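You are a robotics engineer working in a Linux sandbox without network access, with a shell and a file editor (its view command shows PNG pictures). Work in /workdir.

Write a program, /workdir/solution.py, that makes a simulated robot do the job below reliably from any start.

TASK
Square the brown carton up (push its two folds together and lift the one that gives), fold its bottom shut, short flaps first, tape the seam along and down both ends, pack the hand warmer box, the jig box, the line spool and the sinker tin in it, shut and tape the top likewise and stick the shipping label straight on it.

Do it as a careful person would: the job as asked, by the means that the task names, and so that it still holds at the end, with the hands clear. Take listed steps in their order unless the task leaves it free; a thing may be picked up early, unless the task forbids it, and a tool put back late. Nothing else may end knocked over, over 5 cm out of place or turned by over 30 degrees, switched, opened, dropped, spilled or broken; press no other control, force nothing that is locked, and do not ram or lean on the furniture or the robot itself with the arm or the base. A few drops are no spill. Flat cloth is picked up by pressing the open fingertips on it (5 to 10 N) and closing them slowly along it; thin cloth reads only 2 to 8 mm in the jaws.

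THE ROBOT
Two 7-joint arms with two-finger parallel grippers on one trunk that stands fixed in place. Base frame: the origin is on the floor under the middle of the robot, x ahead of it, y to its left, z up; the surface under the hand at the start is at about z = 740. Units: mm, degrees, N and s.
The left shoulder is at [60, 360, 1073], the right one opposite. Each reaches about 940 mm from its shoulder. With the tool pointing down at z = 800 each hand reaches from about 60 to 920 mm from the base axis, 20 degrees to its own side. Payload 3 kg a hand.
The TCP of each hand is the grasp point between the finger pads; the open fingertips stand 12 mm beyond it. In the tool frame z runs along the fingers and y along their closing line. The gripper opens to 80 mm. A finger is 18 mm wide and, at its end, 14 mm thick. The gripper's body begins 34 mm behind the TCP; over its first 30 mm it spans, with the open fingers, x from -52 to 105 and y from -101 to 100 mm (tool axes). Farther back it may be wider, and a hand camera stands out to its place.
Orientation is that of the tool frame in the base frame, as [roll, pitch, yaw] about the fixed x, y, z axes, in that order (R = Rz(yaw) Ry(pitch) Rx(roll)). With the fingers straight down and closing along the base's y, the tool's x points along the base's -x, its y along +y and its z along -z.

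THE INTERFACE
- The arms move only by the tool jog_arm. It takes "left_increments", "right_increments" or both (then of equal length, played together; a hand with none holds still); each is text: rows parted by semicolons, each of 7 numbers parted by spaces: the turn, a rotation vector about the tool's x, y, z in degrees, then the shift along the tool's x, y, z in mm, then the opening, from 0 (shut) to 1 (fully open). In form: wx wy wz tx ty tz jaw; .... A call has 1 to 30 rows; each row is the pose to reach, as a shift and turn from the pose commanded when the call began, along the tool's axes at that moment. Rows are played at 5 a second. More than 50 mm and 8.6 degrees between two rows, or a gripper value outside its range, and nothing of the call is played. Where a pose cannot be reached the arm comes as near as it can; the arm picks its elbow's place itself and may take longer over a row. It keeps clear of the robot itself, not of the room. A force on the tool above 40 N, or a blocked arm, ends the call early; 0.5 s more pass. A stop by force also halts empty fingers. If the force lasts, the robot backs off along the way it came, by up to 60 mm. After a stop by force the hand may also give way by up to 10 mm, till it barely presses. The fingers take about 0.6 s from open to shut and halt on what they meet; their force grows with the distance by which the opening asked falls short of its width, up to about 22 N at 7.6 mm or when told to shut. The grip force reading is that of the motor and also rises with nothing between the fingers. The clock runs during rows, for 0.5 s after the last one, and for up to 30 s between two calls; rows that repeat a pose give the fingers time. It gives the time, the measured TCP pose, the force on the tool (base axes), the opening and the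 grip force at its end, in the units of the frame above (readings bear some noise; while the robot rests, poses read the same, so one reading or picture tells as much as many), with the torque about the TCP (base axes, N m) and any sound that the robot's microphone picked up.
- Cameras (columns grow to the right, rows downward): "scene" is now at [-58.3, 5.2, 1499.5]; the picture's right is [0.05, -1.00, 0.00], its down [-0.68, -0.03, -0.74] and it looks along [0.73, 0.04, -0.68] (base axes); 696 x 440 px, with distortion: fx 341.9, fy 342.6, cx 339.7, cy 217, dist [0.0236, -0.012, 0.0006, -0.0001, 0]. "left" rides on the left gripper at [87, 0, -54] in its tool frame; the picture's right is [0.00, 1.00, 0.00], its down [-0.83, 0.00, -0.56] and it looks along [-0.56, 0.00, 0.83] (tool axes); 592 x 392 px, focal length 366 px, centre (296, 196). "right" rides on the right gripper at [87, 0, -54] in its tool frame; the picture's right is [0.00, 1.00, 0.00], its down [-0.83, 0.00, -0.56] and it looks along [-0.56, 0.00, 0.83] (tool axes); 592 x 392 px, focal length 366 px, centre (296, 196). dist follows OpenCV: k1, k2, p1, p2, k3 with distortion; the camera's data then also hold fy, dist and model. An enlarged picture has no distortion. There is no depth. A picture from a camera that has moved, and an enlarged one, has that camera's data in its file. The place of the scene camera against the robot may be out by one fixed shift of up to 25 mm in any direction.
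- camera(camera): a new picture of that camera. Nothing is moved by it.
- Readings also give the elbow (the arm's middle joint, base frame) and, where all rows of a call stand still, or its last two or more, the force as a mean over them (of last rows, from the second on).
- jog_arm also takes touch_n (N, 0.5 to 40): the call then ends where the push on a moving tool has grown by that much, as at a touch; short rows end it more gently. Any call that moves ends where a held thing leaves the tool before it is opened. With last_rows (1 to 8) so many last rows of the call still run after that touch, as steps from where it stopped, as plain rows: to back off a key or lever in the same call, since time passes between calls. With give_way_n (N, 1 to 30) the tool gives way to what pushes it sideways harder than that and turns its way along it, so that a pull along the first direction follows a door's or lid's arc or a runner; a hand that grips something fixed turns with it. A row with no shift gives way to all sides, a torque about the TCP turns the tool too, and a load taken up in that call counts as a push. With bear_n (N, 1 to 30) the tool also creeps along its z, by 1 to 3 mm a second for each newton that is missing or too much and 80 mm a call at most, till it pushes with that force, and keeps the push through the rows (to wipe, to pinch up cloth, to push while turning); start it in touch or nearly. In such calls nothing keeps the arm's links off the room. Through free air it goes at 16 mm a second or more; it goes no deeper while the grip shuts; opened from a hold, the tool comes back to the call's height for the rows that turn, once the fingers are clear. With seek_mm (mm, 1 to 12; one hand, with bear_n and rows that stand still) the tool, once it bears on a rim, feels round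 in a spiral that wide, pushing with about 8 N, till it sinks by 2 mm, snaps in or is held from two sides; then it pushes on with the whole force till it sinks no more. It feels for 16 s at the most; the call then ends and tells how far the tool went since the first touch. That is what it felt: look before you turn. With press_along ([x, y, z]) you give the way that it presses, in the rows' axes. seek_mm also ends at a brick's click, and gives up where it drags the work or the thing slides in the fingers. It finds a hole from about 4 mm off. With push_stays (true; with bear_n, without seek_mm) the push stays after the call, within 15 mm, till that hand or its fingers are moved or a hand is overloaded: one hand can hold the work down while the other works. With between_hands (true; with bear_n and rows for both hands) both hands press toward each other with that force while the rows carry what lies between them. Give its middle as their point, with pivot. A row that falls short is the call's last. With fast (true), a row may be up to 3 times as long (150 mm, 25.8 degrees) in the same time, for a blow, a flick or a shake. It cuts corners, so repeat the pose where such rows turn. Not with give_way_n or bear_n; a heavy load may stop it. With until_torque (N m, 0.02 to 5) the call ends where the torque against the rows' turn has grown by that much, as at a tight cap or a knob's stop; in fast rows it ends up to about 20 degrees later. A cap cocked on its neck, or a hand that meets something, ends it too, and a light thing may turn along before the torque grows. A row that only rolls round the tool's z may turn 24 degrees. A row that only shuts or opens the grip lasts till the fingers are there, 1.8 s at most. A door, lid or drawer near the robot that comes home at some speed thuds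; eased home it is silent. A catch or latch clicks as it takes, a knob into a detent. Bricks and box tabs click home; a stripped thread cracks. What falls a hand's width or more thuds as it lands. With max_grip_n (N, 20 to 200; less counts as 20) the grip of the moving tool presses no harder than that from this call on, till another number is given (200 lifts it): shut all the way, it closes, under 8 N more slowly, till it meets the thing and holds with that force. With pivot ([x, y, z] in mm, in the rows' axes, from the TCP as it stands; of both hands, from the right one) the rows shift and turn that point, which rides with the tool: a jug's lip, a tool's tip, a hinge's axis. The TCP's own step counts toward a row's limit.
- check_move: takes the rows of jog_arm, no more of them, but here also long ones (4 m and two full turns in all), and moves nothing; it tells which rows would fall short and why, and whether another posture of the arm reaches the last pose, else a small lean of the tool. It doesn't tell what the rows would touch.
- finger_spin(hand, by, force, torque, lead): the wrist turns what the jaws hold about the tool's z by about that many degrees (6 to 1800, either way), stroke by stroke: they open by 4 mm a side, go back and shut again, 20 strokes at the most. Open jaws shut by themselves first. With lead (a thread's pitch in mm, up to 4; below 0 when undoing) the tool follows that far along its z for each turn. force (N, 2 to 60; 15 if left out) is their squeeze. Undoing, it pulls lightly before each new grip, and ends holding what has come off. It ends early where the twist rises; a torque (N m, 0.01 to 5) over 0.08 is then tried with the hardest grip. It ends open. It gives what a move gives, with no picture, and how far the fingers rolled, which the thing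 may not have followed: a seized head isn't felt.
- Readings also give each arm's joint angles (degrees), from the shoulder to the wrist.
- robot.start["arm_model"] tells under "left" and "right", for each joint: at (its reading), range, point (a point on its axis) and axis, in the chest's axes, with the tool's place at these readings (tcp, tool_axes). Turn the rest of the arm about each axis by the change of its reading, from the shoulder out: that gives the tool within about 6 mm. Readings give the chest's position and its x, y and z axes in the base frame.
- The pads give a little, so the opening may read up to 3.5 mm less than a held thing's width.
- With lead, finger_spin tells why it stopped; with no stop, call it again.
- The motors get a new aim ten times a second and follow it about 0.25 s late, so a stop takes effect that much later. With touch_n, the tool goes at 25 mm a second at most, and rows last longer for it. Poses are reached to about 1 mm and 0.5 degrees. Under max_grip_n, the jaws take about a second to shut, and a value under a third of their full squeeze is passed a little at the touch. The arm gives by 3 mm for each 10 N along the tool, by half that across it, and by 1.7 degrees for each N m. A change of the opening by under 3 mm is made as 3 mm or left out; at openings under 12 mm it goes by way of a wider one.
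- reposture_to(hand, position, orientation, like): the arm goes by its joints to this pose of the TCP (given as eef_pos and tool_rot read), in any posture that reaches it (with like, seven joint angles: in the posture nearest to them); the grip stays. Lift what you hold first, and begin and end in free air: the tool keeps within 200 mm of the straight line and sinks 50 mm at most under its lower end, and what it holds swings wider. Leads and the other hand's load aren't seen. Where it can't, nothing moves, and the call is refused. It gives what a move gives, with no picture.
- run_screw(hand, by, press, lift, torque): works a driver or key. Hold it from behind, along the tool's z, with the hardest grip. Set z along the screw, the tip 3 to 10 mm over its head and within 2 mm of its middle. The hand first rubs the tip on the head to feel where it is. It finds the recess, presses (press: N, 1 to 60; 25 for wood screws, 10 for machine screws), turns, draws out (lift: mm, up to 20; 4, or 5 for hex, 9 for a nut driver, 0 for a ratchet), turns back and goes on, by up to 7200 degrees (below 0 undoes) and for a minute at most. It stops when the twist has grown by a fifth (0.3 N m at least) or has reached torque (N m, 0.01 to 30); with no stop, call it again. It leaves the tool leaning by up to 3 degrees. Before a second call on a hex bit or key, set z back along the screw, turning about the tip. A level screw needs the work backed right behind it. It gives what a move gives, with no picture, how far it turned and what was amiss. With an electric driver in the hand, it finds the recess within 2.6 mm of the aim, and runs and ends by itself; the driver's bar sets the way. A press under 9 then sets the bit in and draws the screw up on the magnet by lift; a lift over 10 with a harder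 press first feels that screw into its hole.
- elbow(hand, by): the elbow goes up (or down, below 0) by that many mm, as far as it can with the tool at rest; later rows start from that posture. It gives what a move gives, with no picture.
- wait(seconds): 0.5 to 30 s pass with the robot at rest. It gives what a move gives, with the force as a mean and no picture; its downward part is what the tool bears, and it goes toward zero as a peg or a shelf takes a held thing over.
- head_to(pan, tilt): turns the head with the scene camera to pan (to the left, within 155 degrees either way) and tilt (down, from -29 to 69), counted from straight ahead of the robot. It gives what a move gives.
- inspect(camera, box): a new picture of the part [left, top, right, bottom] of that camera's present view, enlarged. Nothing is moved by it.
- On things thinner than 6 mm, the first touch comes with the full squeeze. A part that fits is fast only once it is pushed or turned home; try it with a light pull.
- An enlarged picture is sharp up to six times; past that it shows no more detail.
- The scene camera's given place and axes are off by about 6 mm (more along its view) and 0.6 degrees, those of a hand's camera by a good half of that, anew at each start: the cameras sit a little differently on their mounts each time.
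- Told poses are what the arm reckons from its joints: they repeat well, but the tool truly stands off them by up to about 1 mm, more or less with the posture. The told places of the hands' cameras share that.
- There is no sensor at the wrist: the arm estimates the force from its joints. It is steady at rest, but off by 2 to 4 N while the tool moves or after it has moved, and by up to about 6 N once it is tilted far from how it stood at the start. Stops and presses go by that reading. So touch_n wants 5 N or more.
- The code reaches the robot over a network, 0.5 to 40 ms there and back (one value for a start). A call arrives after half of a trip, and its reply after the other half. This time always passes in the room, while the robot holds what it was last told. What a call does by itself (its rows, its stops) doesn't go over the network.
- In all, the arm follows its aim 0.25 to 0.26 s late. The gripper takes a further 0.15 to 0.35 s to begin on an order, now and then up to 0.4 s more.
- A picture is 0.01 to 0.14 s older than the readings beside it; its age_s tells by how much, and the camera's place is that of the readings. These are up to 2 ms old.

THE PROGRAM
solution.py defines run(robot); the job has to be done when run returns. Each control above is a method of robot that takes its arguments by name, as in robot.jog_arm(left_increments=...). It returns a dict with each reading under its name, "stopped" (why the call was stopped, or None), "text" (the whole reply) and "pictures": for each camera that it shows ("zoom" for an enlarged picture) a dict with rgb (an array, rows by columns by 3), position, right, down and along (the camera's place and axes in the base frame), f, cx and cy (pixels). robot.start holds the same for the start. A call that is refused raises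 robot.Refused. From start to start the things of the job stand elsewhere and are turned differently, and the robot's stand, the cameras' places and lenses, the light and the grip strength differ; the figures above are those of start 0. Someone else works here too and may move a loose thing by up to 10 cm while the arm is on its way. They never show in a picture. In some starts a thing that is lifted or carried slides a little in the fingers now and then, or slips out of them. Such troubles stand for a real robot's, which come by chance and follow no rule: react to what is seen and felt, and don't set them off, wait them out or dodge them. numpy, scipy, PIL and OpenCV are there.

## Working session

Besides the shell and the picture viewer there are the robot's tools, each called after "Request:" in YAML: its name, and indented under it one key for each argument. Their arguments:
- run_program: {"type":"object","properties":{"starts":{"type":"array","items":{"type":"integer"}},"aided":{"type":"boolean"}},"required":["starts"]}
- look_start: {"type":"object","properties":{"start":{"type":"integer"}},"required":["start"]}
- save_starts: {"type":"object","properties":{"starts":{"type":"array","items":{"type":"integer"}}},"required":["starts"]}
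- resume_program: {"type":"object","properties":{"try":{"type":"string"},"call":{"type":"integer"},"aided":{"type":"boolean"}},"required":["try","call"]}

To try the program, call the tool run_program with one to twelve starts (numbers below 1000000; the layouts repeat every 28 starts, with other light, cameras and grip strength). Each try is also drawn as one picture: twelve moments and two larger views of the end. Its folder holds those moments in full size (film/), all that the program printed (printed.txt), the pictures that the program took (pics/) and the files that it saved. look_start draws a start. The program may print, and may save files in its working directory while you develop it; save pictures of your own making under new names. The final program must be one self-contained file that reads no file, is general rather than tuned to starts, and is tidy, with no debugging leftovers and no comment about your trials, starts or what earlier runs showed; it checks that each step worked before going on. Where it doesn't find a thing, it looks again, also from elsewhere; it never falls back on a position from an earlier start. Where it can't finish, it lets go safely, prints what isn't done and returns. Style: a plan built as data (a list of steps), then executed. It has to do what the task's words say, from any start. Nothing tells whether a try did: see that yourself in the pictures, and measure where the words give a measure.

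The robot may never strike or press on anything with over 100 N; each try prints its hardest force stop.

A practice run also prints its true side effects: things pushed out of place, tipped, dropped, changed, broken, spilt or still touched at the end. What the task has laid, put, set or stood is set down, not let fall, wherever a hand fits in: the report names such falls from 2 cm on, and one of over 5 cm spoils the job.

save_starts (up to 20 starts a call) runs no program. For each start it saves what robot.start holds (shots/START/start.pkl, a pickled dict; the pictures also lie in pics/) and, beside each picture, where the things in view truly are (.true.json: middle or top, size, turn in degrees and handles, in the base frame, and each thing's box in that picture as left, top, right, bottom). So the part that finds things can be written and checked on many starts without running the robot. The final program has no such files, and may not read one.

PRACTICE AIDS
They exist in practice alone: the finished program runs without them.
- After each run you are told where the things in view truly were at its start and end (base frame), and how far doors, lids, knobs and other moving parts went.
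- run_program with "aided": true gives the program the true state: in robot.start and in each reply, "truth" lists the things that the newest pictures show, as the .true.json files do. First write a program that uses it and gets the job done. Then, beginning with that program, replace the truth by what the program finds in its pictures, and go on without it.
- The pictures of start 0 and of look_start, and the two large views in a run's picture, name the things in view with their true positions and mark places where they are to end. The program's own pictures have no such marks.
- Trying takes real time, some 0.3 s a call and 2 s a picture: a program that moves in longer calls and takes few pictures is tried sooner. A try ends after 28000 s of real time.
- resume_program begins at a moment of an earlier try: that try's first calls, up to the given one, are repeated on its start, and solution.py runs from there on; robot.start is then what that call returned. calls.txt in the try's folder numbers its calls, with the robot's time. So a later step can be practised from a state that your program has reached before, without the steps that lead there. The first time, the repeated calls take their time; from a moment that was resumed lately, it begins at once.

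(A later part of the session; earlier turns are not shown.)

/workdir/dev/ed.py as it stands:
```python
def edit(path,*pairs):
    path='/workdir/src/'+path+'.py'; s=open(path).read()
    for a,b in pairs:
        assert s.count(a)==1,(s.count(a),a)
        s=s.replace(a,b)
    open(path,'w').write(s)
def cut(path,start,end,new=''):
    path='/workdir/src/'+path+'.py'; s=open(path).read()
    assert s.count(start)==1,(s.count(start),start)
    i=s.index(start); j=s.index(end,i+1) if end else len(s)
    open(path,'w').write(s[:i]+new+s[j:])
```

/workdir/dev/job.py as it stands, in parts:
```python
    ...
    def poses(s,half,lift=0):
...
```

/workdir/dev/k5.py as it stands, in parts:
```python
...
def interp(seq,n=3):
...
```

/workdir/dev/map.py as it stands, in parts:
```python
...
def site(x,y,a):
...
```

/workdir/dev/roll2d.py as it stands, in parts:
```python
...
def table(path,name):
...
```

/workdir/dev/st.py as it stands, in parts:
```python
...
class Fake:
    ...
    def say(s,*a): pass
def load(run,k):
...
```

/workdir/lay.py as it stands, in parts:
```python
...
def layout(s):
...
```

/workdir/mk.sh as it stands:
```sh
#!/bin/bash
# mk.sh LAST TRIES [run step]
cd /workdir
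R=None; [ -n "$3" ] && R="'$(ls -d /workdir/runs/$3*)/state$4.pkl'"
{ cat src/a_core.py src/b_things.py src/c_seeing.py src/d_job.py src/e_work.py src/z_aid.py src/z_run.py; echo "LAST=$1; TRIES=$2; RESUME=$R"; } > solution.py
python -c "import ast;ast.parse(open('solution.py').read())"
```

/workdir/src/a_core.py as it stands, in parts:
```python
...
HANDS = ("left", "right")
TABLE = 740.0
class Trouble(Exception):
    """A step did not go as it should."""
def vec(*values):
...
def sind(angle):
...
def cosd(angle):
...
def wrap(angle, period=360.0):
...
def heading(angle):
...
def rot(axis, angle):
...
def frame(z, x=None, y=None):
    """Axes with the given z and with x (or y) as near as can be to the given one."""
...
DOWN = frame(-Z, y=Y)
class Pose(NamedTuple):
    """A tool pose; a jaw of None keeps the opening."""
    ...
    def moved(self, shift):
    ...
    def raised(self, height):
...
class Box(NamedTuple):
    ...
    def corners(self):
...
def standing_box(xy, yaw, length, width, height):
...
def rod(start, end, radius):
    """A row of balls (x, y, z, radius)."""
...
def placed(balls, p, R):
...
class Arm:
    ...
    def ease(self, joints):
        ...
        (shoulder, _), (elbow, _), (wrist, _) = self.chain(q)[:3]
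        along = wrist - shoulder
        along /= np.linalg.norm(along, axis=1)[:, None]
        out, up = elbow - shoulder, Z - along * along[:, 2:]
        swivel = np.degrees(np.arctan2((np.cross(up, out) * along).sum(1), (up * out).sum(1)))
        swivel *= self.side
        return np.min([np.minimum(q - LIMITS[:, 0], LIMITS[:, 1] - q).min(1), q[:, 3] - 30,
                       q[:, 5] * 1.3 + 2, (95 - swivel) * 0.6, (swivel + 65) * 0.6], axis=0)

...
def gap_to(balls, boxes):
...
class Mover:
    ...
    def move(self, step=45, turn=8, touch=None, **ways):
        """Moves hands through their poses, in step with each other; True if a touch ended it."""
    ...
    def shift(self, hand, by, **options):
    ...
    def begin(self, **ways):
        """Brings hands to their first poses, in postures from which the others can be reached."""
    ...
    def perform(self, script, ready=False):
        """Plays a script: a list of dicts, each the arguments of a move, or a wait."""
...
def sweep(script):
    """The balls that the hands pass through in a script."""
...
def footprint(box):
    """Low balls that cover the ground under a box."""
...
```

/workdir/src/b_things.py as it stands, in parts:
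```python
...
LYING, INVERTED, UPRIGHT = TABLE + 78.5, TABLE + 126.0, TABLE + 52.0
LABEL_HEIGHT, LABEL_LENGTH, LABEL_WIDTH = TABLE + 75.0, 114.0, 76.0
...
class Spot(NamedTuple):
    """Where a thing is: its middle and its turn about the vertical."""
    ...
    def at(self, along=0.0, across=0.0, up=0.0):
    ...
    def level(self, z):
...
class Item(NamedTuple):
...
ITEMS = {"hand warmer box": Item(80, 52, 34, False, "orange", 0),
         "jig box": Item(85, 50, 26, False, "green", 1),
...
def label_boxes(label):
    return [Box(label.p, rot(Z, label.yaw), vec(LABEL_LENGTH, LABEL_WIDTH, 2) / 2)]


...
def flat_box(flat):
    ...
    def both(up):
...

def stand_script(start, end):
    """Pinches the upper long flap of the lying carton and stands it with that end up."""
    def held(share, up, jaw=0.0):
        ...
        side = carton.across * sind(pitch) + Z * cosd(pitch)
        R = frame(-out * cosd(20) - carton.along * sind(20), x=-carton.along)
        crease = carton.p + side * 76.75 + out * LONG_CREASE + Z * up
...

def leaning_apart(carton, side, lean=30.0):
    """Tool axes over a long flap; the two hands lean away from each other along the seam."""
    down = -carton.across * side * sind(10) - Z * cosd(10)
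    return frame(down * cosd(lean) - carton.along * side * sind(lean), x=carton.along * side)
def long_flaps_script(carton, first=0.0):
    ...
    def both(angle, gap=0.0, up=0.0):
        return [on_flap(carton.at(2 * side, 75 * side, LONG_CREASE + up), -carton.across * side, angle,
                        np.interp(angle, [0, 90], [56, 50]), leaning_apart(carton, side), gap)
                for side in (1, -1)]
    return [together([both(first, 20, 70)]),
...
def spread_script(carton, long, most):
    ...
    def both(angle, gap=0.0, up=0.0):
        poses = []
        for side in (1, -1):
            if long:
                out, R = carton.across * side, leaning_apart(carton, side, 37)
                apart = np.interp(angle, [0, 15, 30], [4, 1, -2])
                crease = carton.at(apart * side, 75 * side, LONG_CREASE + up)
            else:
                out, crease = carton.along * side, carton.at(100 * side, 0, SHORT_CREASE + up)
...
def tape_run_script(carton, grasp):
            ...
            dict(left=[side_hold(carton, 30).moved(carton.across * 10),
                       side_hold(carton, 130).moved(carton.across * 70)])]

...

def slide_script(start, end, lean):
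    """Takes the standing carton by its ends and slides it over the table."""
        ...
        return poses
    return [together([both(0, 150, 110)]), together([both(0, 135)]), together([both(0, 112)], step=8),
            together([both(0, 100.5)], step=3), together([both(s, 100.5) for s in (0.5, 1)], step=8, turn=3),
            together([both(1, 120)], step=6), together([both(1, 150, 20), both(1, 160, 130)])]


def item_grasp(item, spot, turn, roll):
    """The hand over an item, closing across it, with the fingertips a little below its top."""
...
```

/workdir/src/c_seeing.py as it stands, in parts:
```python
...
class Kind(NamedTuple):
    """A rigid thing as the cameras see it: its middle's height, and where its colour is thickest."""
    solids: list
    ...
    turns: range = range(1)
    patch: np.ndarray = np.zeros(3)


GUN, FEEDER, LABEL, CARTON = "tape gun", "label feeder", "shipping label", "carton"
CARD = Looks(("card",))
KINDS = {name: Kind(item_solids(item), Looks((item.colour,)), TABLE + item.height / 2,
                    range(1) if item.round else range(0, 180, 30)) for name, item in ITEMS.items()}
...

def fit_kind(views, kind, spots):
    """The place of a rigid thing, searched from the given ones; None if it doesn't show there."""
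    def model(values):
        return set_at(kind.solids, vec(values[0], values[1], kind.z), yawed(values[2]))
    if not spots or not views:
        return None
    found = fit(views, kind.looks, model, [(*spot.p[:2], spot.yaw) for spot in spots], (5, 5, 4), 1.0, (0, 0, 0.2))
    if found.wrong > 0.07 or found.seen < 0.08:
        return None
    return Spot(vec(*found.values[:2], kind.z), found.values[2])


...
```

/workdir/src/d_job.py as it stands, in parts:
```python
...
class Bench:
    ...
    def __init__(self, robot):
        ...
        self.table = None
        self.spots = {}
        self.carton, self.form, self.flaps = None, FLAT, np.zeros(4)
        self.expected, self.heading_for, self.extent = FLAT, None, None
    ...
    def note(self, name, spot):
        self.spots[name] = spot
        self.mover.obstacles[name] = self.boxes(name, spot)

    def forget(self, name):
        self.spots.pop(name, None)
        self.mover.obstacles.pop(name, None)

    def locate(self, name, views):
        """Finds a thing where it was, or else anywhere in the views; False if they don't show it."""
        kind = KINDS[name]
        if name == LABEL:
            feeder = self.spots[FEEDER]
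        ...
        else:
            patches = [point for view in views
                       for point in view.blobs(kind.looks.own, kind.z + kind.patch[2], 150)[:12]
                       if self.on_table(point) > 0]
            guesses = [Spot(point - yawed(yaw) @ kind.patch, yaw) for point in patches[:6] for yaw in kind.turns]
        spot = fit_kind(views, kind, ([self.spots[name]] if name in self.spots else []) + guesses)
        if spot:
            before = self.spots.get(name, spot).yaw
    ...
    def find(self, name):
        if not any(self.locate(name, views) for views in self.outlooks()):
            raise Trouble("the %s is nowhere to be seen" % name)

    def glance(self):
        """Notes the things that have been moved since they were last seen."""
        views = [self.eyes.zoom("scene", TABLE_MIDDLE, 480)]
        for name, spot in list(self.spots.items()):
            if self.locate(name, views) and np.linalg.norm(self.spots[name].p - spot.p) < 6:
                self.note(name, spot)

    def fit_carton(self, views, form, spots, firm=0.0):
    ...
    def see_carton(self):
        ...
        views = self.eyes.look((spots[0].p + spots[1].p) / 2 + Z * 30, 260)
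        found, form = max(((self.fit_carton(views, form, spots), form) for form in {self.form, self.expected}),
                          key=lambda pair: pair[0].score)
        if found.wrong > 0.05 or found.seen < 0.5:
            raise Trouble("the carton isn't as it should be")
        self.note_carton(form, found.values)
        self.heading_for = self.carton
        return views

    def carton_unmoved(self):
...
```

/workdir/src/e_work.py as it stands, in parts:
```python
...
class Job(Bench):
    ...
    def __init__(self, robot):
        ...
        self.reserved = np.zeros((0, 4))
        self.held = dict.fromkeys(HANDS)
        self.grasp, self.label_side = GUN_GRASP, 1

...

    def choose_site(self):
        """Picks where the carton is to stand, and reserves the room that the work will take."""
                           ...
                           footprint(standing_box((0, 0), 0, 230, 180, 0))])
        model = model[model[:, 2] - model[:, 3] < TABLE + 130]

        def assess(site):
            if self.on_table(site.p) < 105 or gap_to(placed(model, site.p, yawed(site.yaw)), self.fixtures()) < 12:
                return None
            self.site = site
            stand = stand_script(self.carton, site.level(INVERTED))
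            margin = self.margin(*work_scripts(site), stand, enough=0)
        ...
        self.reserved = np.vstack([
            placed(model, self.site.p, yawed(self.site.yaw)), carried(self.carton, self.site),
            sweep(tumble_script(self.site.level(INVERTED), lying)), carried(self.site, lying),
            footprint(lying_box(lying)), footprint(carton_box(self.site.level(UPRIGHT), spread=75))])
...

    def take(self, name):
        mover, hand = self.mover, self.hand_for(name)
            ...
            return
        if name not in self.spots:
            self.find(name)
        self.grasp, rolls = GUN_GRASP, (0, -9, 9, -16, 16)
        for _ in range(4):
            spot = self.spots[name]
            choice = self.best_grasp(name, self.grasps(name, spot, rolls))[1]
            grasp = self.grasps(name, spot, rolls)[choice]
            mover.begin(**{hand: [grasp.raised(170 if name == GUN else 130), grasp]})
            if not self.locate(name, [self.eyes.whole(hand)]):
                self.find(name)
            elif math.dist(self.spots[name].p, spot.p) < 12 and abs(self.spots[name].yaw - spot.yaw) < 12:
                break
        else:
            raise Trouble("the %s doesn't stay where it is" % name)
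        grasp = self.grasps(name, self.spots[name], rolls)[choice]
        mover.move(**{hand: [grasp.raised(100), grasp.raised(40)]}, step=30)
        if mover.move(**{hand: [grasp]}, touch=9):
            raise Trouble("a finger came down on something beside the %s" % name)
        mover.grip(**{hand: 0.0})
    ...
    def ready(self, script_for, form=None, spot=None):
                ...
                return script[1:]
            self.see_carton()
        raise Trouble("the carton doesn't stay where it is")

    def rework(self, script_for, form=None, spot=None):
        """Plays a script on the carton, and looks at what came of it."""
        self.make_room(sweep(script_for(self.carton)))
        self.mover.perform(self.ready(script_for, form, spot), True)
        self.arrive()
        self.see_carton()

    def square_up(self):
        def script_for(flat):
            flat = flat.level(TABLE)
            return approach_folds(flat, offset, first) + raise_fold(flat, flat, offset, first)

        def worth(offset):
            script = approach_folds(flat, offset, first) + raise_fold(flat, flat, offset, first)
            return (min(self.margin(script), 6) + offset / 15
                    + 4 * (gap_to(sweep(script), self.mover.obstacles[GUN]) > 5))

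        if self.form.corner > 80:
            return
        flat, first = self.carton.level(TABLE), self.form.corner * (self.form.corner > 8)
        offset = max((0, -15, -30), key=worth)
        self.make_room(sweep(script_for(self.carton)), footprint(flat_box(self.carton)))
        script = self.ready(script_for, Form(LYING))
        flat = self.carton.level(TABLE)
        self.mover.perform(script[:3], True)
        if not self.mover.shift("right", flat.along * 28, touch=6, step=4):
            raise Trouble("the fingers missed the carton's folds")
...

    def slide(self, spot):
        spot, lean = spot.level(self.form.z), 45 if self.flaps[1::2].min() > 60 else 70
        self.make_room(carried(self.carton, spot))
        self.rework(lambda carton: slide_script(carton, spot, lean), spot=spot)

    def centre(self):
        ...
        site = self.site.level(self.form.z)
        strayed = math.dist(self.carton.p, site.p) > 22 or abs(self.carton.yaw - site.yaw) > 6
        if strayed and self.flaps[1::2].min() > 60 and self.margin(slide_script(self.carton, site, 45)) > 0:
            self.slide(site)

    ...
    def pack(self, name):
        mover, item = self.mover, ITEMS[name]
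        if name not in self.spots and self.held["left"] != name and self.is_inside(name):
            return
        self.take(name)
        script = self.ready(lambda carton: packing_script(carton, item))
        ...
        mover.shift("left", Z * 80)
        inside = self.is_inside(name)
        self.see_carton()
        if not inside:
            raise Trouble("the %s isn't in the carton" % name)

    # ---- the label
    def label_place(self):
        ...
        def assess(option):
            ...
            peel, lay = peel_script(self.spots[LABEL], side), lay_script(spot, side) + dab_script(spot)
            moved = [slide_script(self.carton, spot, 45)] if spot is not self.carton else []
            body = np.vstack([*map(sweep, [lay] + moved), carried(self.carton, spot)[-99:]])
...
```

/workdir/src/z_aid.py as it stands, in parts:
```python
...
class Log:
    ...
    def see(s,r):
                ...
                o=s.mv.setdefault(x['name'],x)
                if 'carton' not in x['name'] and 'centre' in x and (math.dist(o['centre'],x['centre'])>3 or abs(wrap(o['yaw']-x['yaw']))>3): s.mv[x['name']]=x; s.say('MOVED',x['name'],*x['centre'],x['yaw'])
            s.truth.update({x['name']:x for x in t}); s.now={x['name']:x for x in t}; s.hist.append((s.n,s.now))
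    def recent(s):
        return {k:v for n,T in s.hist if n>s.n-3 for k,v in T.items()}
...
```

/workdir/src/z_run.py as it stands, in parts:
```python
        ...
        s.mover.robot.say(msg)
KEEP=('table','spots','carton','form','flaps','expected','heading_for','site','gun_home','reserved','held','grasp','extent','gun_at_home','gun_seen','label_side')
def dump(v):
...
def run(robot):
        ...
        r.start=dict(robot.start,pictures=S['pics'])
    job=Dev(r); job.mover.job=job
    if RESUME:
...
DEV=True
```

View /workdir/pics/m.png

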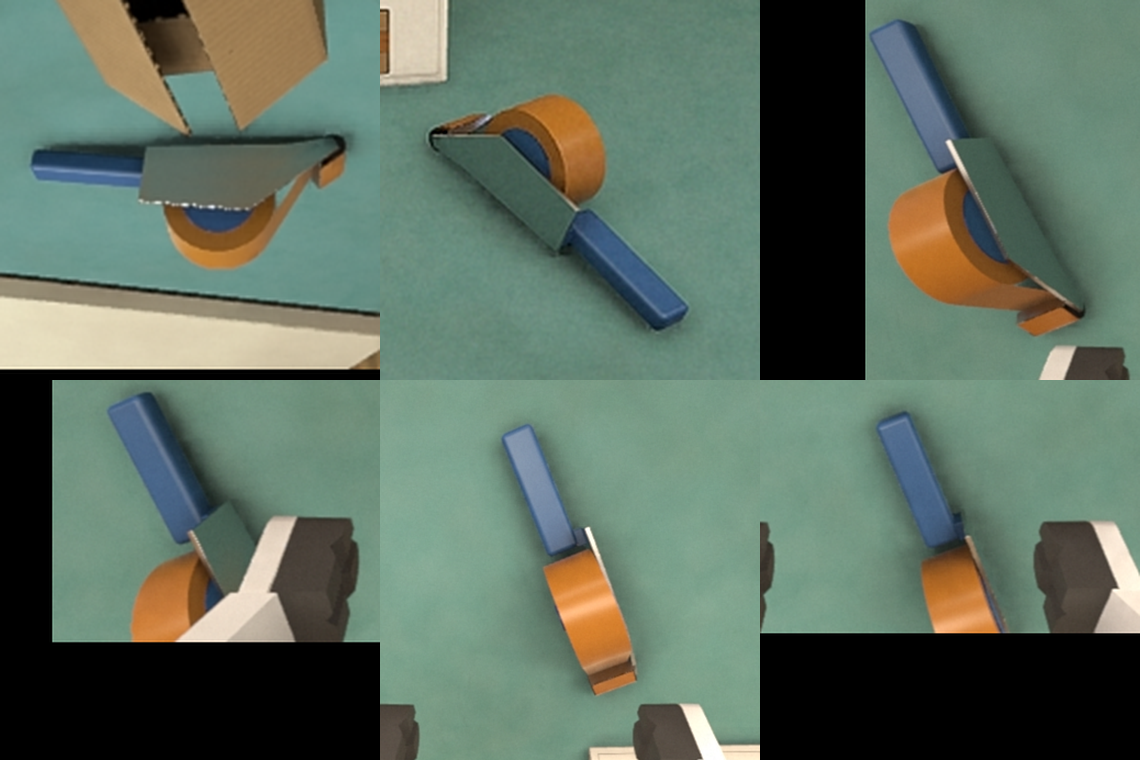

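```bash
cd /workdir; cat > /tmp/e.py <<'EOF'
exec(open('/workdir/dev/ed.py').read())
edit('a_core',("""        along = wrist - shoulder
        along /= np.linalg.norm(along, axis=1)[:, None]
""","""        reach = np.linalg.norm(wrist - shoulder, axis=1)
        along = (wrist - shoulder) / reach[:, None]
"""),
("""q[:, 3] - 30,
                       q[:, 5] * 1.3 + 2, (95""","""q[:, 3] - 30,
                       (718 - reach) * 0.5, q[:, 5] * 1.3 + 2, (95"""))
edit('b_things',
("""    return [Box(label.p, rot(Z, label.yaw), vec(LABEL_LENGTH, LABEL_WIDTH, 2) / 2)]""",
 """    return [standing_box(label.p, label.yaw, LABEL_LENGTH, LABEL_WIDTH, 76)]"""),
("def leaning_apart(carton, side, lean=30.0):","def leaning_apart(carton, side, lean, tilt=10.0):"),
("down = -carton.across * side * sind(10) - Z * cosd(10)","down = -carton.across * side * sind(tilt) - Z * cosd(tilt)"),
("""np.interp(angle, [0, 90], [56, 50]), leaning_apart(carton, side), gap)""",
 """np.interp(angle, [0, 90], [56, 50]),
                        leaning_apart(carton, side, 30, np.interp(angle, [-52, -10], [-2, 10])), gap)"""),
("side_hold(carton, 130).moved(carton.across * 70)","side_hold(carton, 110).moved(carton.across * 25)"),
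("def slide_script(start, end, lean):","def slide_script(start, end, leans):"),
("""        for side in (1, -1):
            inward = -carton.along * side
            R = frame(inward * sind(lean) - Z * cosd(lean), x=Z if lean > 60 else -Z)
            corner = vec(9 * np.sign(R[:, 0] @ inward), 0, 12)
            poses.append(Pose(carton.at(half * side, 0, 20 + up) - R @ corner, R, 0.75))
""","""        for side, lean in zip((1, -1), leans):
            R = frame(-carton.along * side * sind(lean) - Z * cosd(lean), x=-Z)
            poses.append(Pose(carton.at(half * side, 0, 20 + up) - R @ vec(-9, 0, 12), R, 0.75))
"""),
("[together([both(0, 150, 110)]), together([both(0, 135)])","[together([both(0, 135, 90)]), together([both(0, 128)])"),
("together([both(1, 150, 20), both(1, 160, 130)])]","together([both(1, 130, 20), both(1, 135, 100)])]"),
("def stand_script(start, end):",'''def squaring_room(flat, offset, first):
    """Balls for the room that the hands and the carton take while it is squared up."""
    wall = [rod(*(flat.at(100 + reach, across, reach) for across in (-120, 120)), 10) for reach in range(0, 106, 15)]
    script = approach_folds(flat, offset, first) + raise_fold(flat, flat, offset, first)
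    return np.vstack([sweep(script), footprint(flat_box(flat)), *wall])


def drag_script(start, end):
    """Presses on the flat carton and draws it over the table."""
    def on(flat, up):
        return Pose(flat.at(-75, 0, 20 + up), rot(Z, flat.yaw - 90) @ DOWN, 1.0)
    return [dict(right=[on(start, 100)]), dict(right=[on(start, 16)], step=25), dict(right=[on(start, -3)], step=3),
            dict(right=[on(end, -3)], step=10), dict(right=[on(end, 20)], step=10), dict(right=[on(end, 100)])]


def stand_script(start, end):'''),
("def item_grasp(",'''def topple_script(hand, top, way, thickness):
    """Pushes a thing that stands on its edge, just below its top, till it tips onto its flat side."""
    R = frame(-Z, y=way * np.sign(way[1] or 1))
    start = Pose(top - way * (thickness / 2 + 25), R, 0.0)
    end = start.moved(way * (thickness + 28))
    return [{hand: [start.raised(90)]}, {hand: [start], "step": 15}, {hand: [end], "step": 4}, {hand: [end.raised(90)]}]


def item_grasp('''))
edit('c_seeing',
('''    """A rigid thing as the cameras see it: its middle's height, and where its colour is thickest."""''',
 '''    """A rigid thing as the cameras see it: its middle's height, where its colour is thickest, how it rests."""'''),
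("    patch: np.ndarray = np.zeros(3)\n","""    patch: np.ndarray = np.zeros(3)
    rest: np.ndarray = np.eye(3)

    def tipped(self, rest, height):
        return Kind(set_at(self.solids, 0, rest), self.looks, TABLE + height, range(0, 360, 30), rest @ self.patch, rest)
"""),
('''def fit_kind(views, kind, spots):
    """The place of a rigid thing, searched from the given ones; None if it doesn't show there."""
    def model(values):
        return set_at(kind.solids, vec(values[0], values[1], kind.z), yawed(values[2]))
    if not spots or not views:
        return None
    found = fit(views, kind.looks, model, [(*spot.p[:2], spot.yaw) for spot in spots], (5, 5, 4), 1.0, (0, 0, 0.2))
    if found.wrong > 0.07 or found.seen < 0.08:
        return None
    return Spot(vec(*found.values[:2], kind.z), found.values[2])
''','''def rests(name):
    """The ways in which a thing can come to rest after a fall, the usual one first."""
    kind = KINDS[name]
    if name == GUN:
        roll = drum(37, 7.5, 55, -24, 24)
        kind = kind._replace(solids=[kind.solids[0], roll[roll[:, 1] > 10]], looks=Looks(("blue", "amber", "orange")))
        return [kind] + [kind.tipped(rot(X, roll) @ rot(Z, nod), height)
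                         for roll, nod, height in ((90, 6.6, 46), (-90, 21, 63), (180, 0, 29))]
    if name not in ITEMS:
        return [kind]
    item = ITEMS[name]
    return [kind, kind.tipped(rot(X, 90), item.width / 2), kind.tipped(rot(Y, 90), item.length / 2)][:3 - item.round]


def fit_rigid(views, kind, spots):
    def model(values):
        return set_at(kind.solids, vec(values[0], values[1], kind.z), yawed(values[2]))
    return fit(views, kind.looks, model, [(*spot.p[:2], spot.yaw) for spot in spots], (5, 5, 4), 1.0, (0, 0, 0.2))


def fit_kind(views, kind, spots):
    """The place of a rigid thing, searched from the given ones; None if it doesn't show there."""
    found = spots and views and fit_rigid(views, kind, spots)
    if not found or found.wrong > 0.07 or found.seen < 0.08:
        return None
    return Spot(vec(*found.values[:2], kind.z), found.values[2])
'''))
edit('d_job',
("        self.spots = {}\n","        self.spots, self.tipped = {}, {}\n"),
("""        self.spots[name] = spot
        self.mover.obstacles[name] = self.boxes(name, spot)
""","""        self.spots[name], boxes = spot, self.boxes(name, spot)
        if name in self.tipped:
            turn = yawed(spot.yaw) @ self.tipped[name].rest @ yawed(-spot.yaw)
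            middle = spot.level(KINDS[name].z).p
            boxes = [Box(spot.p + turn @ (box.centre - middle), turn @ box.R, box.half) for box in boxes]
        self.mover.obstacles[name] = boxes
"""),
("        self.spots.pop(name, None)\n        self.mover.obstacles.pop(name, None)\n",
 "        for known in (self.spots, self.tipped, self.mover.obstacles):\n            known.pop(name, None)\n"),
('''    def locate(self, name, views):
        """Finds a thing where it was, or else anywhere in the views; False if they don't show it."""
        kind = KINDS[name]
''','''    def patches(self, kind, views):
        return [point for view in views for point in view.blobs(kind.looks.own, kind.z + kind.patch[2], 150)[:12]
                if self.on_table(point) > 0]

    def locate(self, name, views):
        """Finds a thing where it was, or else anywhere in the views; False if they don't show it."""
        kind = self.tipped.get(name, KINDS[name])
'''),
("""            patches = [point for view in views
                       for point in view.blobs(kind.looks.own, kind.z + kind.patch[2], 150)[:12]
                       if self.on_table(point) > 0]
            guesses = [Spot(point - yawed(yaw) @ kind.patch, yaw) for point in patches[:6] for yaw in kind.turns]
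""","""            guesses = [Spot(point - yawed(yaw) @ kind.patch, yaw)
                       for point in self.patches(kind, views)[:6] for yaw in kind.turns]
"""),
('''        if not any(self.locate(name, views) for views in self.outlooks()):
            raise Trouble("the %s is nowhere to be seen" % name)

    def glance(self):
        """Notes the things that have been moved since they were last seen."""
        views = [self.eyes.zoom("scene", TABLE_MIDDLE, 480)]
        for name, spot in list(self.spots.items()):
            if self.locate(name, views) and np.linalg.norm(self.spots[name].p - spot.p) < 6:
                self.note(name, spot)
''','''        """Searches the table for a thing's colour, and looks closely at what has it."""
        for views in self.outlooks():
            for point in self.patches(KINDS[name], views)[:2]:
                if self.examine(name, point):
                    return
        raise Trouble("the %s is nowhere to be seen" % name)

    def examine(self, name, point):
        """Tells from two sides whether a thing is near a point, and how it rests there."""
        views = [self.look_from(HANDS[int(point[1] < -100)], point, yaw, 360, (25, 40)) for yaw in (50, -50)]
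        if name == LABEL:
            return self.locate(name, views)
        points = [point] + [near for near in self.patches(KINDS[name], views) if math.dist(near, point) < 120][:4]
        kinds = rests(name)
        fits = [fit_rigid(views, kind, [Spot(point - yawed(yaw) @ kind.patch, yaw)
                                        for point in points for yaw in kind.turns]) for kind in kinds]
        best = int(np.argmax([found.score * (1.05 if k == 0 else 1) for k, found in enumerate(fits)]))
        if DEV: print('rests',*['%.0f/%.2f/%.2f'%f[1:] for f in fits],end=' ')
        if fits[best].wrong > 0.07 or fits[best].seen < 0.2:
            return False
        self.forget(name)
        if best:
            self.tipped[name] = kinds[best]
        self.note(name, Spot(vec(*fits[best].values[:2], kinds[best].z), wrap(fits[best].values[2])))
        return True

    def glance(self):
        """Notes the things that have been moved since they were last seen."""
        views = [self.eyes.zoom("scene", TABLE_MIDDLE, 480)]
        for name, spot in list(self.spots.items()):
            if self.locate(name, views) and np.linalg.norm(self.spots[name].p - spot.p) < 8:
                self.note(name, spot)
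'''),
('''        found, form = max(((self.fit_carton(views, form, spots), form) for form in {self.form, self.expected}),
                          key=lambda pair: pair[0].score)
        if found.wrong > 0.05 or found.seen < 0.5:
            raise Trouble("the carton isn't as it should be")
        self.note_carton(form, found.values)
        self.heading_for = self.carton
        return views
''','''        if not self.settle_carton(views, spots):
            views = [self.eyes.zoom("scene", TABLE_MIDDLE, 480), *map(self.eyes.whole, HANDS)]
            spots = [Spot(point + heading(yaw) * 75 * cosd(self.form.corner), yaw)
                     for point in views[0].blobs(CARD.own, TABLE + 50, 15000) if self.on_table(point) > 0
                     for yaw in range(10, 190, 15)]
            if not (spots and self.settle_carton(views, spots)):
                raise Trouble("the carton isn't as it should be")
        return views

    def settle_carton(self, views, spots):
        """Notes the carton if it shows near one of the spots."""
        found, form = max(((self.fit_carton(views, form, spots), form) for form in {self.form, self.expected}),
                          key=lambda pair: pair[0].score)
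        if DEV: self.mover.robot.say('fit %.0f %.2f %.3f'%found[1:])
        if found.wrong > 0.05 or found.seen < 0.5:
            return False
        self.note_carton(form, found.values)
        self.heading_for = self.carton
        return True
'''))
edit('e_work',
("        self.held = dict.fromkeys(HANDS)\n","        self.held, self.packed = dict.fromkeys(HANDS), set()\n"),
('''    def choose_site(self):''','''    def squaring_place(self):
        """Where the flat carton is to be squared up, and how far off their middles its folds are pushed."""
        def assess(option):
            flat, offset = option
            script = approach_folds(flat, offset, first) + raise_fold(flat, flat, offset, first)
            if gap_to(squaring_room(flat, offset, first), self.fixtures()) > (4 if flat is now else 14):
                return self.margin(script, *[drag_script(now, flat)][:flat is not now])

        now, first = self.carton.level(TABLE), self.form.corner * (self.form.corner > 8)
        shifts = sorted(itertools.product(range(-200, 41, 20), range(-60, 61, 30)), key=lambda shift: math.hypot(*shift))
        places = [now] + [now._replace(p=now.at(*shift)) for shift in shifts[1:]]
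        places = [flat for flat in places[:1 if first else None]
                  if flat is now or min(map(self.on_table, flat_box(flat).corners())) > 0]
        option = self.first_fit(itertools.product(places, (0, -15, -30)), assess, 4, 30)[1]
        if not option:
            raise Trouble("there is no room to square the carton up")
        return (*option, option[0] is not now)

    def choose_site(self):'''),
("""        model = model[model[:, 2] - model[:, 3] < TABLE + 130]
""","""        model = model[model[:, 2] - model[:, 3] < TABLE + 130]
        squared = self.squaring_place()[0].level(LYING)
"""),
("stand = stand_script(self.carton, site.level(INVERTED))","stand = stand_script(squared, site.level(INVERTED))"),
("carried(self.carton, self.site),\n","carried(squared, self.site),\n"),
("""            if self.on_table(site.p) < 105 or gap_to(placed(model, site.p, yawed(site.yaw)), self.fixtures()) < 12:
                return None
""","""            room = np.vstack([placed(model, site.p, yawed(site.yaw)), carried(squared, site)])
            if self.on_table(site.p) < 105 or gap_to(room, self.fixtures()) < 12:
                return None
"""),
("""        if name not in self.spots:
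            self.find(name)
        self.grasp, rolls = GUN_GRASP, (0, -9, 9, -16, 16)
        for _ in range(4):
            spot = self.spots[name]
            choice = self.best_grasp(name, self.grasps(name, spot, rolls))[1]
            grasp = self.grasps(name, spot, rolls)[choice]
            mover.begin(**{hand: [grasp.raised(170 if name == GUN else 130), grasp]})
            if not self.locate(name, [self.eyes.whole(hand)]):
                self.find(name)
            elif math.dist(self.spots[name].p, spot.p) < 12 and abs(self.spots[name].yaw - spot.yaw) < 12:
                break
        else:
            raise Trouble("the %s doesn't stay where it is" % name)
        grasp = self.grasps(name, self.spots[name], rolls)[choice]
        mover.move(**{hand: [grasp.raised(100), grasp.raised(40)]}, step=30)
        if mover.move(**{hand: [grasp]}, touch=9):
""","""        self.grasp = GUN_GRASP
        grasp = next(filter(None, (self.approach(name) for _ in range(5))), None)
        if not grasp:
            raise Trouble("the %s doesn't stay where it is" % name)
        if mover.move(**{hand: [grasp]}, touch=9):
"""),
("    def take(self, name):",'''    def topple(self, name):
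        """Lays a thing that has landed on its edge flat again."""
        hand, spot, kind = self.hand_for(name), self.spots[name], self.tipped[name]
        way = -yawed(spot.yaw) @ kind.rest @ Z
        solid = set_at(kind.solids, spot.p, yawed(spot.yaw))[-1]
        top = vec(*solid.mean(0)[:2], solid[:, 2].max())
        scripts = [topple_script(hand, top, way * sign, np.ptp(solid @ way)) for sign in (1, -1)[:1 + (name != GUN)]]
        self.mover.perform(max(scripts, key=lambda script: min(
            self.margin(script), gap_to(sweep(script), self.mover.boxes(ignore=(name,))))))
        if not self.examine(name, top + way * 40):
            self.forget(name)

    def approach(self, name):
        """Brings the open hand close over a thing, looking on the way; its grasp, or None if it isn't there."""
        mover, hand, rolls = self.mover, self.hand_for(name), (0, -9, 9, -16, 16)
        if name not in self.spots:
            self.find(name)
        if name in self.tipped:
            return self.topple(name)

        def stays(within):
            spot = self.spots[name]
            if not self.locate(name, [self.eyes.whole(hand)]):
                self.forget(name)
                return False
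            return math.dist(self.spots[name].p, spot.p) < within and abs(self.spots[name].yaw - spot.yaw) < within

        choice = self.best_grasp(name, self.grasps(name, self.spots[name], rolls))[1]
        grasp = self.grasps(name, self.spots[name], rolls)[choice]
        mover.begin(**{hand: [grasp.raised(170 if name == GUN else 130), grasp]})
        if not stays(12):
            return None
        spot = self.spots[name]
        grasp = self.grasps(name, spot, rolls)[choice]
        mover.move(**{hand: [grasp.raised(100), grasp.raised(40)]}, step=30)
        if not stays(8):
            mover.shift(hand, Z * 100)
            return None
        self.note(name, spot)
        return grasp

    def take(self, name):'''),
("""        spot, lean = spot.level(self.form.z), 45 if self.flaps[1::2].min() > 60 else 70
        self.make_room(carried(self.carton, spot))
        self.rework(lambda carton: slide_script(carton, spot, lean), spot=spot)
""","""        spot = spot.level(self.form.z)
        leans = self.slide_leans(spot)[1]
        self.make_room(carried(self.carton, spot))
        self.rework(lambda carton: slide_script(carton, spot, leans), spot=spot)
"""),
("    def slide(self, spot):",'''    def slide_leans(self, spot):
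        """The best margin for sliding the carton to a spot, and the hands' leans for it."""
        def worth(leans):
            script = slide_script(self.carton, spot, leans)
            return min(self.margin(script), gap_to(sweep(script), self.fixtures()))
        lowest = self.flaps[1::2].min()
        leans = (45, 25) if lowest > 60 else (45,) if lowest > -15 else ()
        return max(((worth(pair), pair) for pair in itertools.product(leans, repeat=2)), default=(-math.inf, None))

    def slide(self, spot):'''),
("""        strayed = math.dist(self.carton.p, site.p) > 22 or abs(self.carton.yaw - site.yaw) > 6
        if strayed and self.flaps[1::2].min() > 60 and self.margin(slide_script(self.carton, site, 45)) > 0:
""","""        strayed = math.dist(self.carton.p, site.p) > 18 or abs(self.carton.yaw - site.yaw) > 7
        if strayed and self.slide_leans(site)[0] > -4:
"""),
("moved = [slide_script(self.carton, spot, 45)]","moved = [slide_script(self.carton, spot, (35, 35))]"),
("""        if name not in self.spots and self.held["left"] != name and self.is_inside(name):
            return
""","""        if name in self.packed:
            return
"""),
("""        inside = self.is_inside(name)
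        self.see_carton()
        if not inside:
            raise Trouble("the %s isn't in the carton" % name)
""","""        if not self.is_inside(name):
            raise Trouble("the %s isn't in the carton" % name)
        self.packed.add(name)
        self.see_carton()
"""),
("""            self.see_carton()
            self.glance()

    def give_up""","""            self.see_carton()
            self.glance()
            for name in {*ITEMS, GUN} - {*self.spots, *self.packed, *self.held.values()}:
                if name in ITEMS and self.form.z == UPRIGHT and self.is_inside(name):
                    self.packed.add(name)
                else:
                    self.find(name)

    def give_up"""))
cut('e_work','    def square_up(self):','        flat = self.carton.level(TABLE)\n        self.mover.perform(script[:3]','''    def square_up(self):
        def script_for(flat):
            flat = flat.level(TABLE)
            return approach_folds(flat, offset, first) + raise_fold(flat, flat, offset, first)

        if self.form.corner > 80:
            return
        place, offset, elsewhere = self.squaring_place()
        if elsewhere:
            self.make_room(footprint(flat_box(self.carton)), squaring_room(place, offset, 0))
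            self.rework(lambda flat: drag_script(flat.level(TABLE), place), spot=place)
            place, offset, elsewhere = self.squaring_place()
        if elsewhere:
            raise Trouble("the flat carton doesn't come along")
        first = self.form.corner * (self.form.corner > 8)
        self.make_room(squaring_room(place, offset, first))
        script = self.ready(script_for, Form(LYING))
''')
edit('e_work',("        self.mover.perform(script[:3], True)\n","""        self.mover.perform(script[:1], True)
        if not self.carton_unmoved():
            raise Trouble("the carton has been moved")
        self.mover.perform(script[1:3], True)
"""))
edit('z_run',("'gun_seen','label_side')","'gun_seen','label_side','packed','tipped')"))
edit('z_aid',("if 'carton' not in x['name'] and 'centre' in x and","if 'carton' not in x['name'] and 'centre' in x and x['name'] not in s.held() and"),
("    def recent(s):","    def held(s): return [{GUN:'blue tape gun'}.get(n,n) for n in s.job.held.values()] if 'job' in s.__dict__ else []\n    def recent(s):"))
edit('z_run',("job=Dev(r); job.mover.job=job","job=Dev(r); job.mover.job=job; r.job=job"))
EOF
python /tmp/e.py; ./mk.sh 99 4
cat > dev/all28.py <<'EOF'
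exec(open('/workdir/dev/st.py').read())
from lay import layout
import multiprocessing as mp
def make(s):
    st=pickle.load(open('/workdir/shots/%d/start.pkl'%s,'rb')); job=Job(Fake(st)); L=layout(s)
    v=job.eyes.frames['scene']; job.table=table_outline(v)
    x,y,a=L['c']; job.note_carton(FLAT,(x,y,a+90,2,0,0,0,0)); job.heading_for=job.carton
    f=x-187+14; c=Spot(vec(x,y,0),a)
    job.table=np.float32([c.at(u,w)[:2] for u,w in ((-173,-560+y),(-173,930+y),(500,930+y),(500,-560+y))])
    for k,n in (('warmer','hand warmer box'),('jig','jig box'),('spool','line spool'),('tin','sinker tin'),('gun',GUN)):
        if k in L: job.note(n,Spot(vec(*L[k][:2],KINDS[n].z),L[k][2]))
    if GUN not in job.spots: job.note(GUN,Spot(vec(x,y-380,769),0))
    T={t['name']:t for c in ('scene','left','right') for t in __import__('json').load(open('/workdir/shots/%d/pics/000_%s.true.json'%(s,c)))['things']}
    t=T['shipping label']; lab=Spot(vec(*t['centre']),t['yaw']+90); job.note(LABEL,lab); job.note(FEEDER,Spot(lab.at(26),lab.yaw).level(777.5))
    return job
def one(s):
    job=make(s); t0=time.time(); o='%2d c%s f%s'%(s,job.carton.p[:2].round(),job.spots[FEEDER].p[:2].round())
    try:
        p,off,e=job.squaring_place(); o+=' sq %s %d'%((p.p-job.carton.p)[:2].round() if e else '-',off)
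        job.choose_site(); S=job.site; o+=' site %d,%d,%d m%.0f'%(*S.p[:2],S.yaw,job.margin(*work_scripts(S)))
        job.note_carton(Form(UPRIGHT,90,90,90),(*S.p[:2],S.yaw-5,90,90,90,90,90)); sp,side=job.label_place()
        o+=' label %s %d'%('-' if sp is job.carton else '%d,%d,%d'%(*sp.p[:2],sp.yaw),side)
    except Trouble as e: o+=' TROUBLE %s'%e
    return o+' %.0fs'%(time.time()-t0)
if __name__=='__main__':
    for o in mp.Pool(2).imap(one,eval(sys.argv[1])): print(o,flush=True)
EOF
OMP_NUM_THREADS=1 OPENBLAS_NUM_THREADS=1 python dev/all28.py "range(28)"
```

```text
 0 c[ 750. -175.] f[884.  51.] sq [-30. -60.] -15 TROUBLE there is no place to work on the carton 7s
 1 c[ 720. -203.] f[865.   4.] sq [-40. -54.] -15 TROUBLE there is no place to work on the carton 10s
 2 c[ 700. -175.] f[903.  60.] sq - 0 site 650,-60,122 m10 label 650,-180,110 1 8s
 3 c[ 680. -193.] f[912.  21.] sq - 0 site 635,-60,121 m12 label 635,-180,110 1 9s
 4 c[ 700. -225.] f[864. -24.] sq [-30. -80.] -15 site 635,-60,121 m12 label 635,90,110 -1 18s
 5 c[ 700. -275.] f[ 904. -162.] sq [-30.   0.] 0 site 650,-60,122 m10 TROUBLE there is no room to take the label 11s
 6 c[ 700. -125.] f[877.  84.] sq [-30. -40.] 0 site 650,-60,122 m10 label - 1 5s
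 7 c[ 700. -175.] f[871. 101.] sq - 0 site 650,-60,122 m10 label - 1 3s
 8 c[ 650. -275.] f[822. -91.] sq [-30. -80.] -15 TROUBLE there is no place to work on the carton 22s
 9 c[ 650. -175.] f[833.  21.] sq [-30. -40.] 0 site 605,-60,119 m10 label 605,-90,110 1 6s
10 c[ 650. -125.] f[818. 120.] sq [-30. -20.] 0 site 605,-60,119 m10 label 605,-60,95 1 5s
11 c[ 700. -275.] f[857.   3.] sq - -30 site 650,-60,122 m10 label 650,-150,110 1 6s
12 c[ 700. -175.] f[893.  23.] sq [-30. -20.] 0 site 650,-60,122 m10 label - 1 4s
13 c[ 700. -125.] f[859. 133.] sq - 0 site 650,-60,122 m10 label - 1 4s
14 c[ 699. -167.] f[744.  98.] sq [-26. -42.] -15 site 635,-100,121 m11 label - -1 9s
15 c[ 700. -125.] f[864.  66.] sq [   0. -100.] 0 site 650,-60,122 m10 label 650,-180,110 1 10s
16 c[ 662. -128.] f[876. 133.] sq - 0 site 620,-60,120 m11 label - -1 4s
17 c[ 650. -275.] f[849. -87.] sq [-30. -20.] 0 site 605,-20,119 m11 label 605,100,110 1 33s
18 c[ 577. -214.] f[796. -28.] sq - 0 site 560,-20,118 m13 label 530,70,110 1 42s
19 c[ 650. -125.] f[820. 119.] sq - 0 site 605,-60,119 m10 label - -1 4s
20 c[ 600. -225.] f[794. -53.] sq [-30. -40.] 0 site 560,-160,118 m-4 label 530,-280,110 1 36s
21 c[ 700. -125.] f[821.  87.] sq [  0. -60.] -15 site 650,-60,122 m10 label - 1 6s
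22 c[ 700. -225.] f[881.  -4.] sq [-30. -40.] 0 site 650,-60,122 m10 label 710,-210,110 1 12s
23 c[ 650. -225.] f[838. -38.] sq [-30. -60.] 0 site 590,0,118 m13 label 590,120,110 1 44s
24 c[ 700. -125.] f[901.  44.] sq [-30. -40.] 0 site 650,-60,122 m10 label - 1 6s
25 c[ 650. -225.] f[844.   0.] sq [-30.   0.] 0 site 605,-60,119 m10 label 605,-180,95 1 8s
26 c[ 650. -225.] f[769. 101.] sq - 0 site 605,-60,119 m10 label 665,-150,110 1 6s
27 c[ 650. -125.] f[826. 122.] sq - 0 site 605,-60,119 m10 label - -1 4s
```

```bash
cd /workdir; cat > /tmp/a.py <<'EOF'
exec(open('/workdir/dev/all28.py').read().split("if __name__")[0])
names=['longU','shortU','longI','shortI','sprL','sprS','p0','p1','p2','p3','tapeU','tapeI']
for s in (0,1,8,20):
    job=make(s); sq=job.squaring_place()[0].level(LYING); F=job.fixtures(); job.mover.obstacles={k:job.mover.obstacles[k] for k in (FEEDER,LABEL)}
    x0=min(x for x in range(530,760,5) if job.on_table((x,-60))>=105)
    print(s,x0)
    for y in (-180,-140,-100,-60,-20,20):
        site=Spot(vec(x0,y,0),np.interp(x0,[590,680],[118,125])); job.site=site
        W=work_scripts(site); g=[gap_to(sweep(w),F) for w in W]; m=[job.margin(w) for w in W]
        print('  ',y,'edge %.0f'%job.on_table(site.p),'gap %s %.0f carried %.0f'%(names[np.argmin(g)],min(g),gap_to(carried(sq,site),F)),'margin',*['%s %.0f'%(n,v) for n,v in zip(names,m) if v<6],'stand %.0f'%job.margin(stand_script(sq,site.level(INVERTED))),'lying %.0f'%job.lying_place(site,5)[0])
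EOF
OMP_NUM_THREADS=1 python /tmp/a.py
```

```text
0 685
   -180 edge 108 gap tapeU 36 carried 90 margin longU -inf longI -inf p0 -inf p1 -0 p2 -inf p3 -inf tapeU 1 tapeI 3 stand 18 lying -8
   -140 edge 108 gap tapeU 28 carried 74 margin longU 4 p0 -inf p2 -inf tapeU 4 tapeI -1 stand 18 lying -8
   -100 edge 108 gap tapeU 27 carried 55 margin p0 -inf p2 -inf tapeI -2 stand 11 lying -8
   -60 edge 108 gap tapeU 29 carried 32 margin p0 4 stand -2 lying 2
   -20 edge 108 gap longU 27 carried 9 margin shortI 4 stand -31 lying -8
   20 edge 108 gap longU 26 carried -9 margin shortU 4 shortI 1 stand -217 lying -8
1 680
   -180 edge 129 gap tapeU 25 carried 58 margin longU -inf longI 2 p0 -inf p1 2 p2 -inf p3 -1 tapeU -1 tapeI 5 stand 22 lying -8
   -140 edge 122 gap tapeU 24 carried 40 margin p0 -inf p2 -inf tapeU 3 tapeI -5 stand 22 lying -8
   -100 edge 115 gap longU 21 carried 17 margin p0 -inf p2 -inf tapeU 6 stand 17 lying 2
   -60 edge 108 gap longU 16 carried -2 margin p0 6 tapeI 6 stand 7 lying -8
   -20 edge 102 gap longU 26 carried -14 margin stand -15 lying -8
   20 edge 95 gap p2 20 carried -14 margin shortI 3 stand -177 lying -8
8 585
   -180 edge 108 gap tapeU 40 carried 56 margin p0 1 tapeI -2 stand -38 lying 9
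   -140 edge 108 gap longU 43 carried 39 margin stand -38 lying 10
   -100 edge 108 gap longU 48 carried 19 margin stand -38 lying 11
   -60 edge 108 gap longU 68 carried 16 margin stand -38 lying 17
   -20 edge 108 gap shortU 65 carried 18 margin stand -38 lying 22
   20 edge 108 gap shortU 53 carried 30 margin stand -38 lying 22
20 535
   -180 edge 108 gap longU 44 carried 76 margin tapeU -6 stand -111 lying 1
   -140 edge 108 gap longU 44 carried 76 margin tapeI -9 stand -132 lying 9
   -100 edge 108 gap longU 48 carried 64 margin stand -84 lying 10
   -60 edge 108 gap longU 66 carried 46 margin stand -84 lying 14
   -20 edge 108 gap p2 83 carried 31 margin stand -80 lying 19
   20 edge 108 gap shortU 79 carried 43 margin stand -80 lying 17
```

```bash
cd /workdir; cat > /tmp/e.py <<'EOF'
exec(open('/workdir/dev/ed.py').read())
edit('b_things',("def stand_script(start, end):","def stand_script(start, end, slant=20, camera=-1):"),
("R = frame(-out * cosd(20) - carton.along * sind(20), x=-carton.along)","R = frame(-out * cosd(slant) + carton.along * camera * sind(slant), x=carton.along * camera)"))
EOF
python /tmp/e.py; ./mk.sh 99 4; cat > /tmp/a.py <<'EOF'
exec(open('/workdir/dev/st.py').read())
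job=load('059_start0',16); job.mover.obstacles={}
V=[(24,-1),(10,-1),(-5,-1),(24,1),(10,1),(-5,1)]
print(V)
for a,b in (((720,-235,90),(685,-60,125)),((720,-235,90),(685,-20,125)),((750,-235,90),(685,-20,125)),((700,-100,95),(685,-20,125)),((620,-355,90),(590,-60,118)),((650,-355,90),(590,-60,118)),((570,-265,90),(540,-60,118)),((600,-265,90),(540,-60,118)),((577,-214,80),(540,-60,118)),((577,-214,100),(540,-60,118)),((560,-100,95),(540,-60,118))):
    A,B=Spot(vec(a[0],a[1],LYING),a[2]),Spot(vec(b[0],b[1],INVERTED),b[2])
    print(a,b,*['%5.0f'%job.margin(stand_script(A,B,*v)) for v in V],'| start',*['%5.0f'%job.margin(stand_script(A,B,*v)[:3]) for v in V[::3]])
EOF
OMP_NUM_THREADS=1 python /tmp/a.py
```

```text
[(24, -1), (10, -1), (-5, -1), (24, 1), (10, 1), (-5, 1)]
(720, -235, 90) (685, -60, 125)     1   -10  -151  -123  -158   -79 | start    24    16
(720, -235, 90) (685, -20, 125)   -35  -100  -225  -172  -245  -129 | start    24    16
(750, -235, 90) (685, -20, 125)   -71   -99  -228  -154  -247  -124 | start    28    15
(700, -100, 95) (685, -20, 125)   -65   -78  -126  -274  -243  -125 | start    31     9
(620, -355, 90) (590, -60, 118)  -139  -inf  -140   -44  -161 -5262 | start     0     8
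(650, -355, 90) (590, -60, 118)     1    -9  -139    -8   -19   -85 | start     4    12
(570, -265, 90) (540, -60, 118)     0  -995  -inf  -890  -inf  -inf | start     2     0
(600, -265, 90) (540, -60, 118)     2   -59  -inf  -711  -inf  -772 | start     4     4
(577, -214, 80) (540, -60, 118)    18    10    -7  -147  -838   -21 | start    18   -67
(577, -214, 100) (540, -60, 118)   -40  -808  -inf  -766  -143  -inf | start     0     4
(560, -100, 95) (540, -60, 118)    16     6   -16  -137  -123   -23 | start    18     2
```

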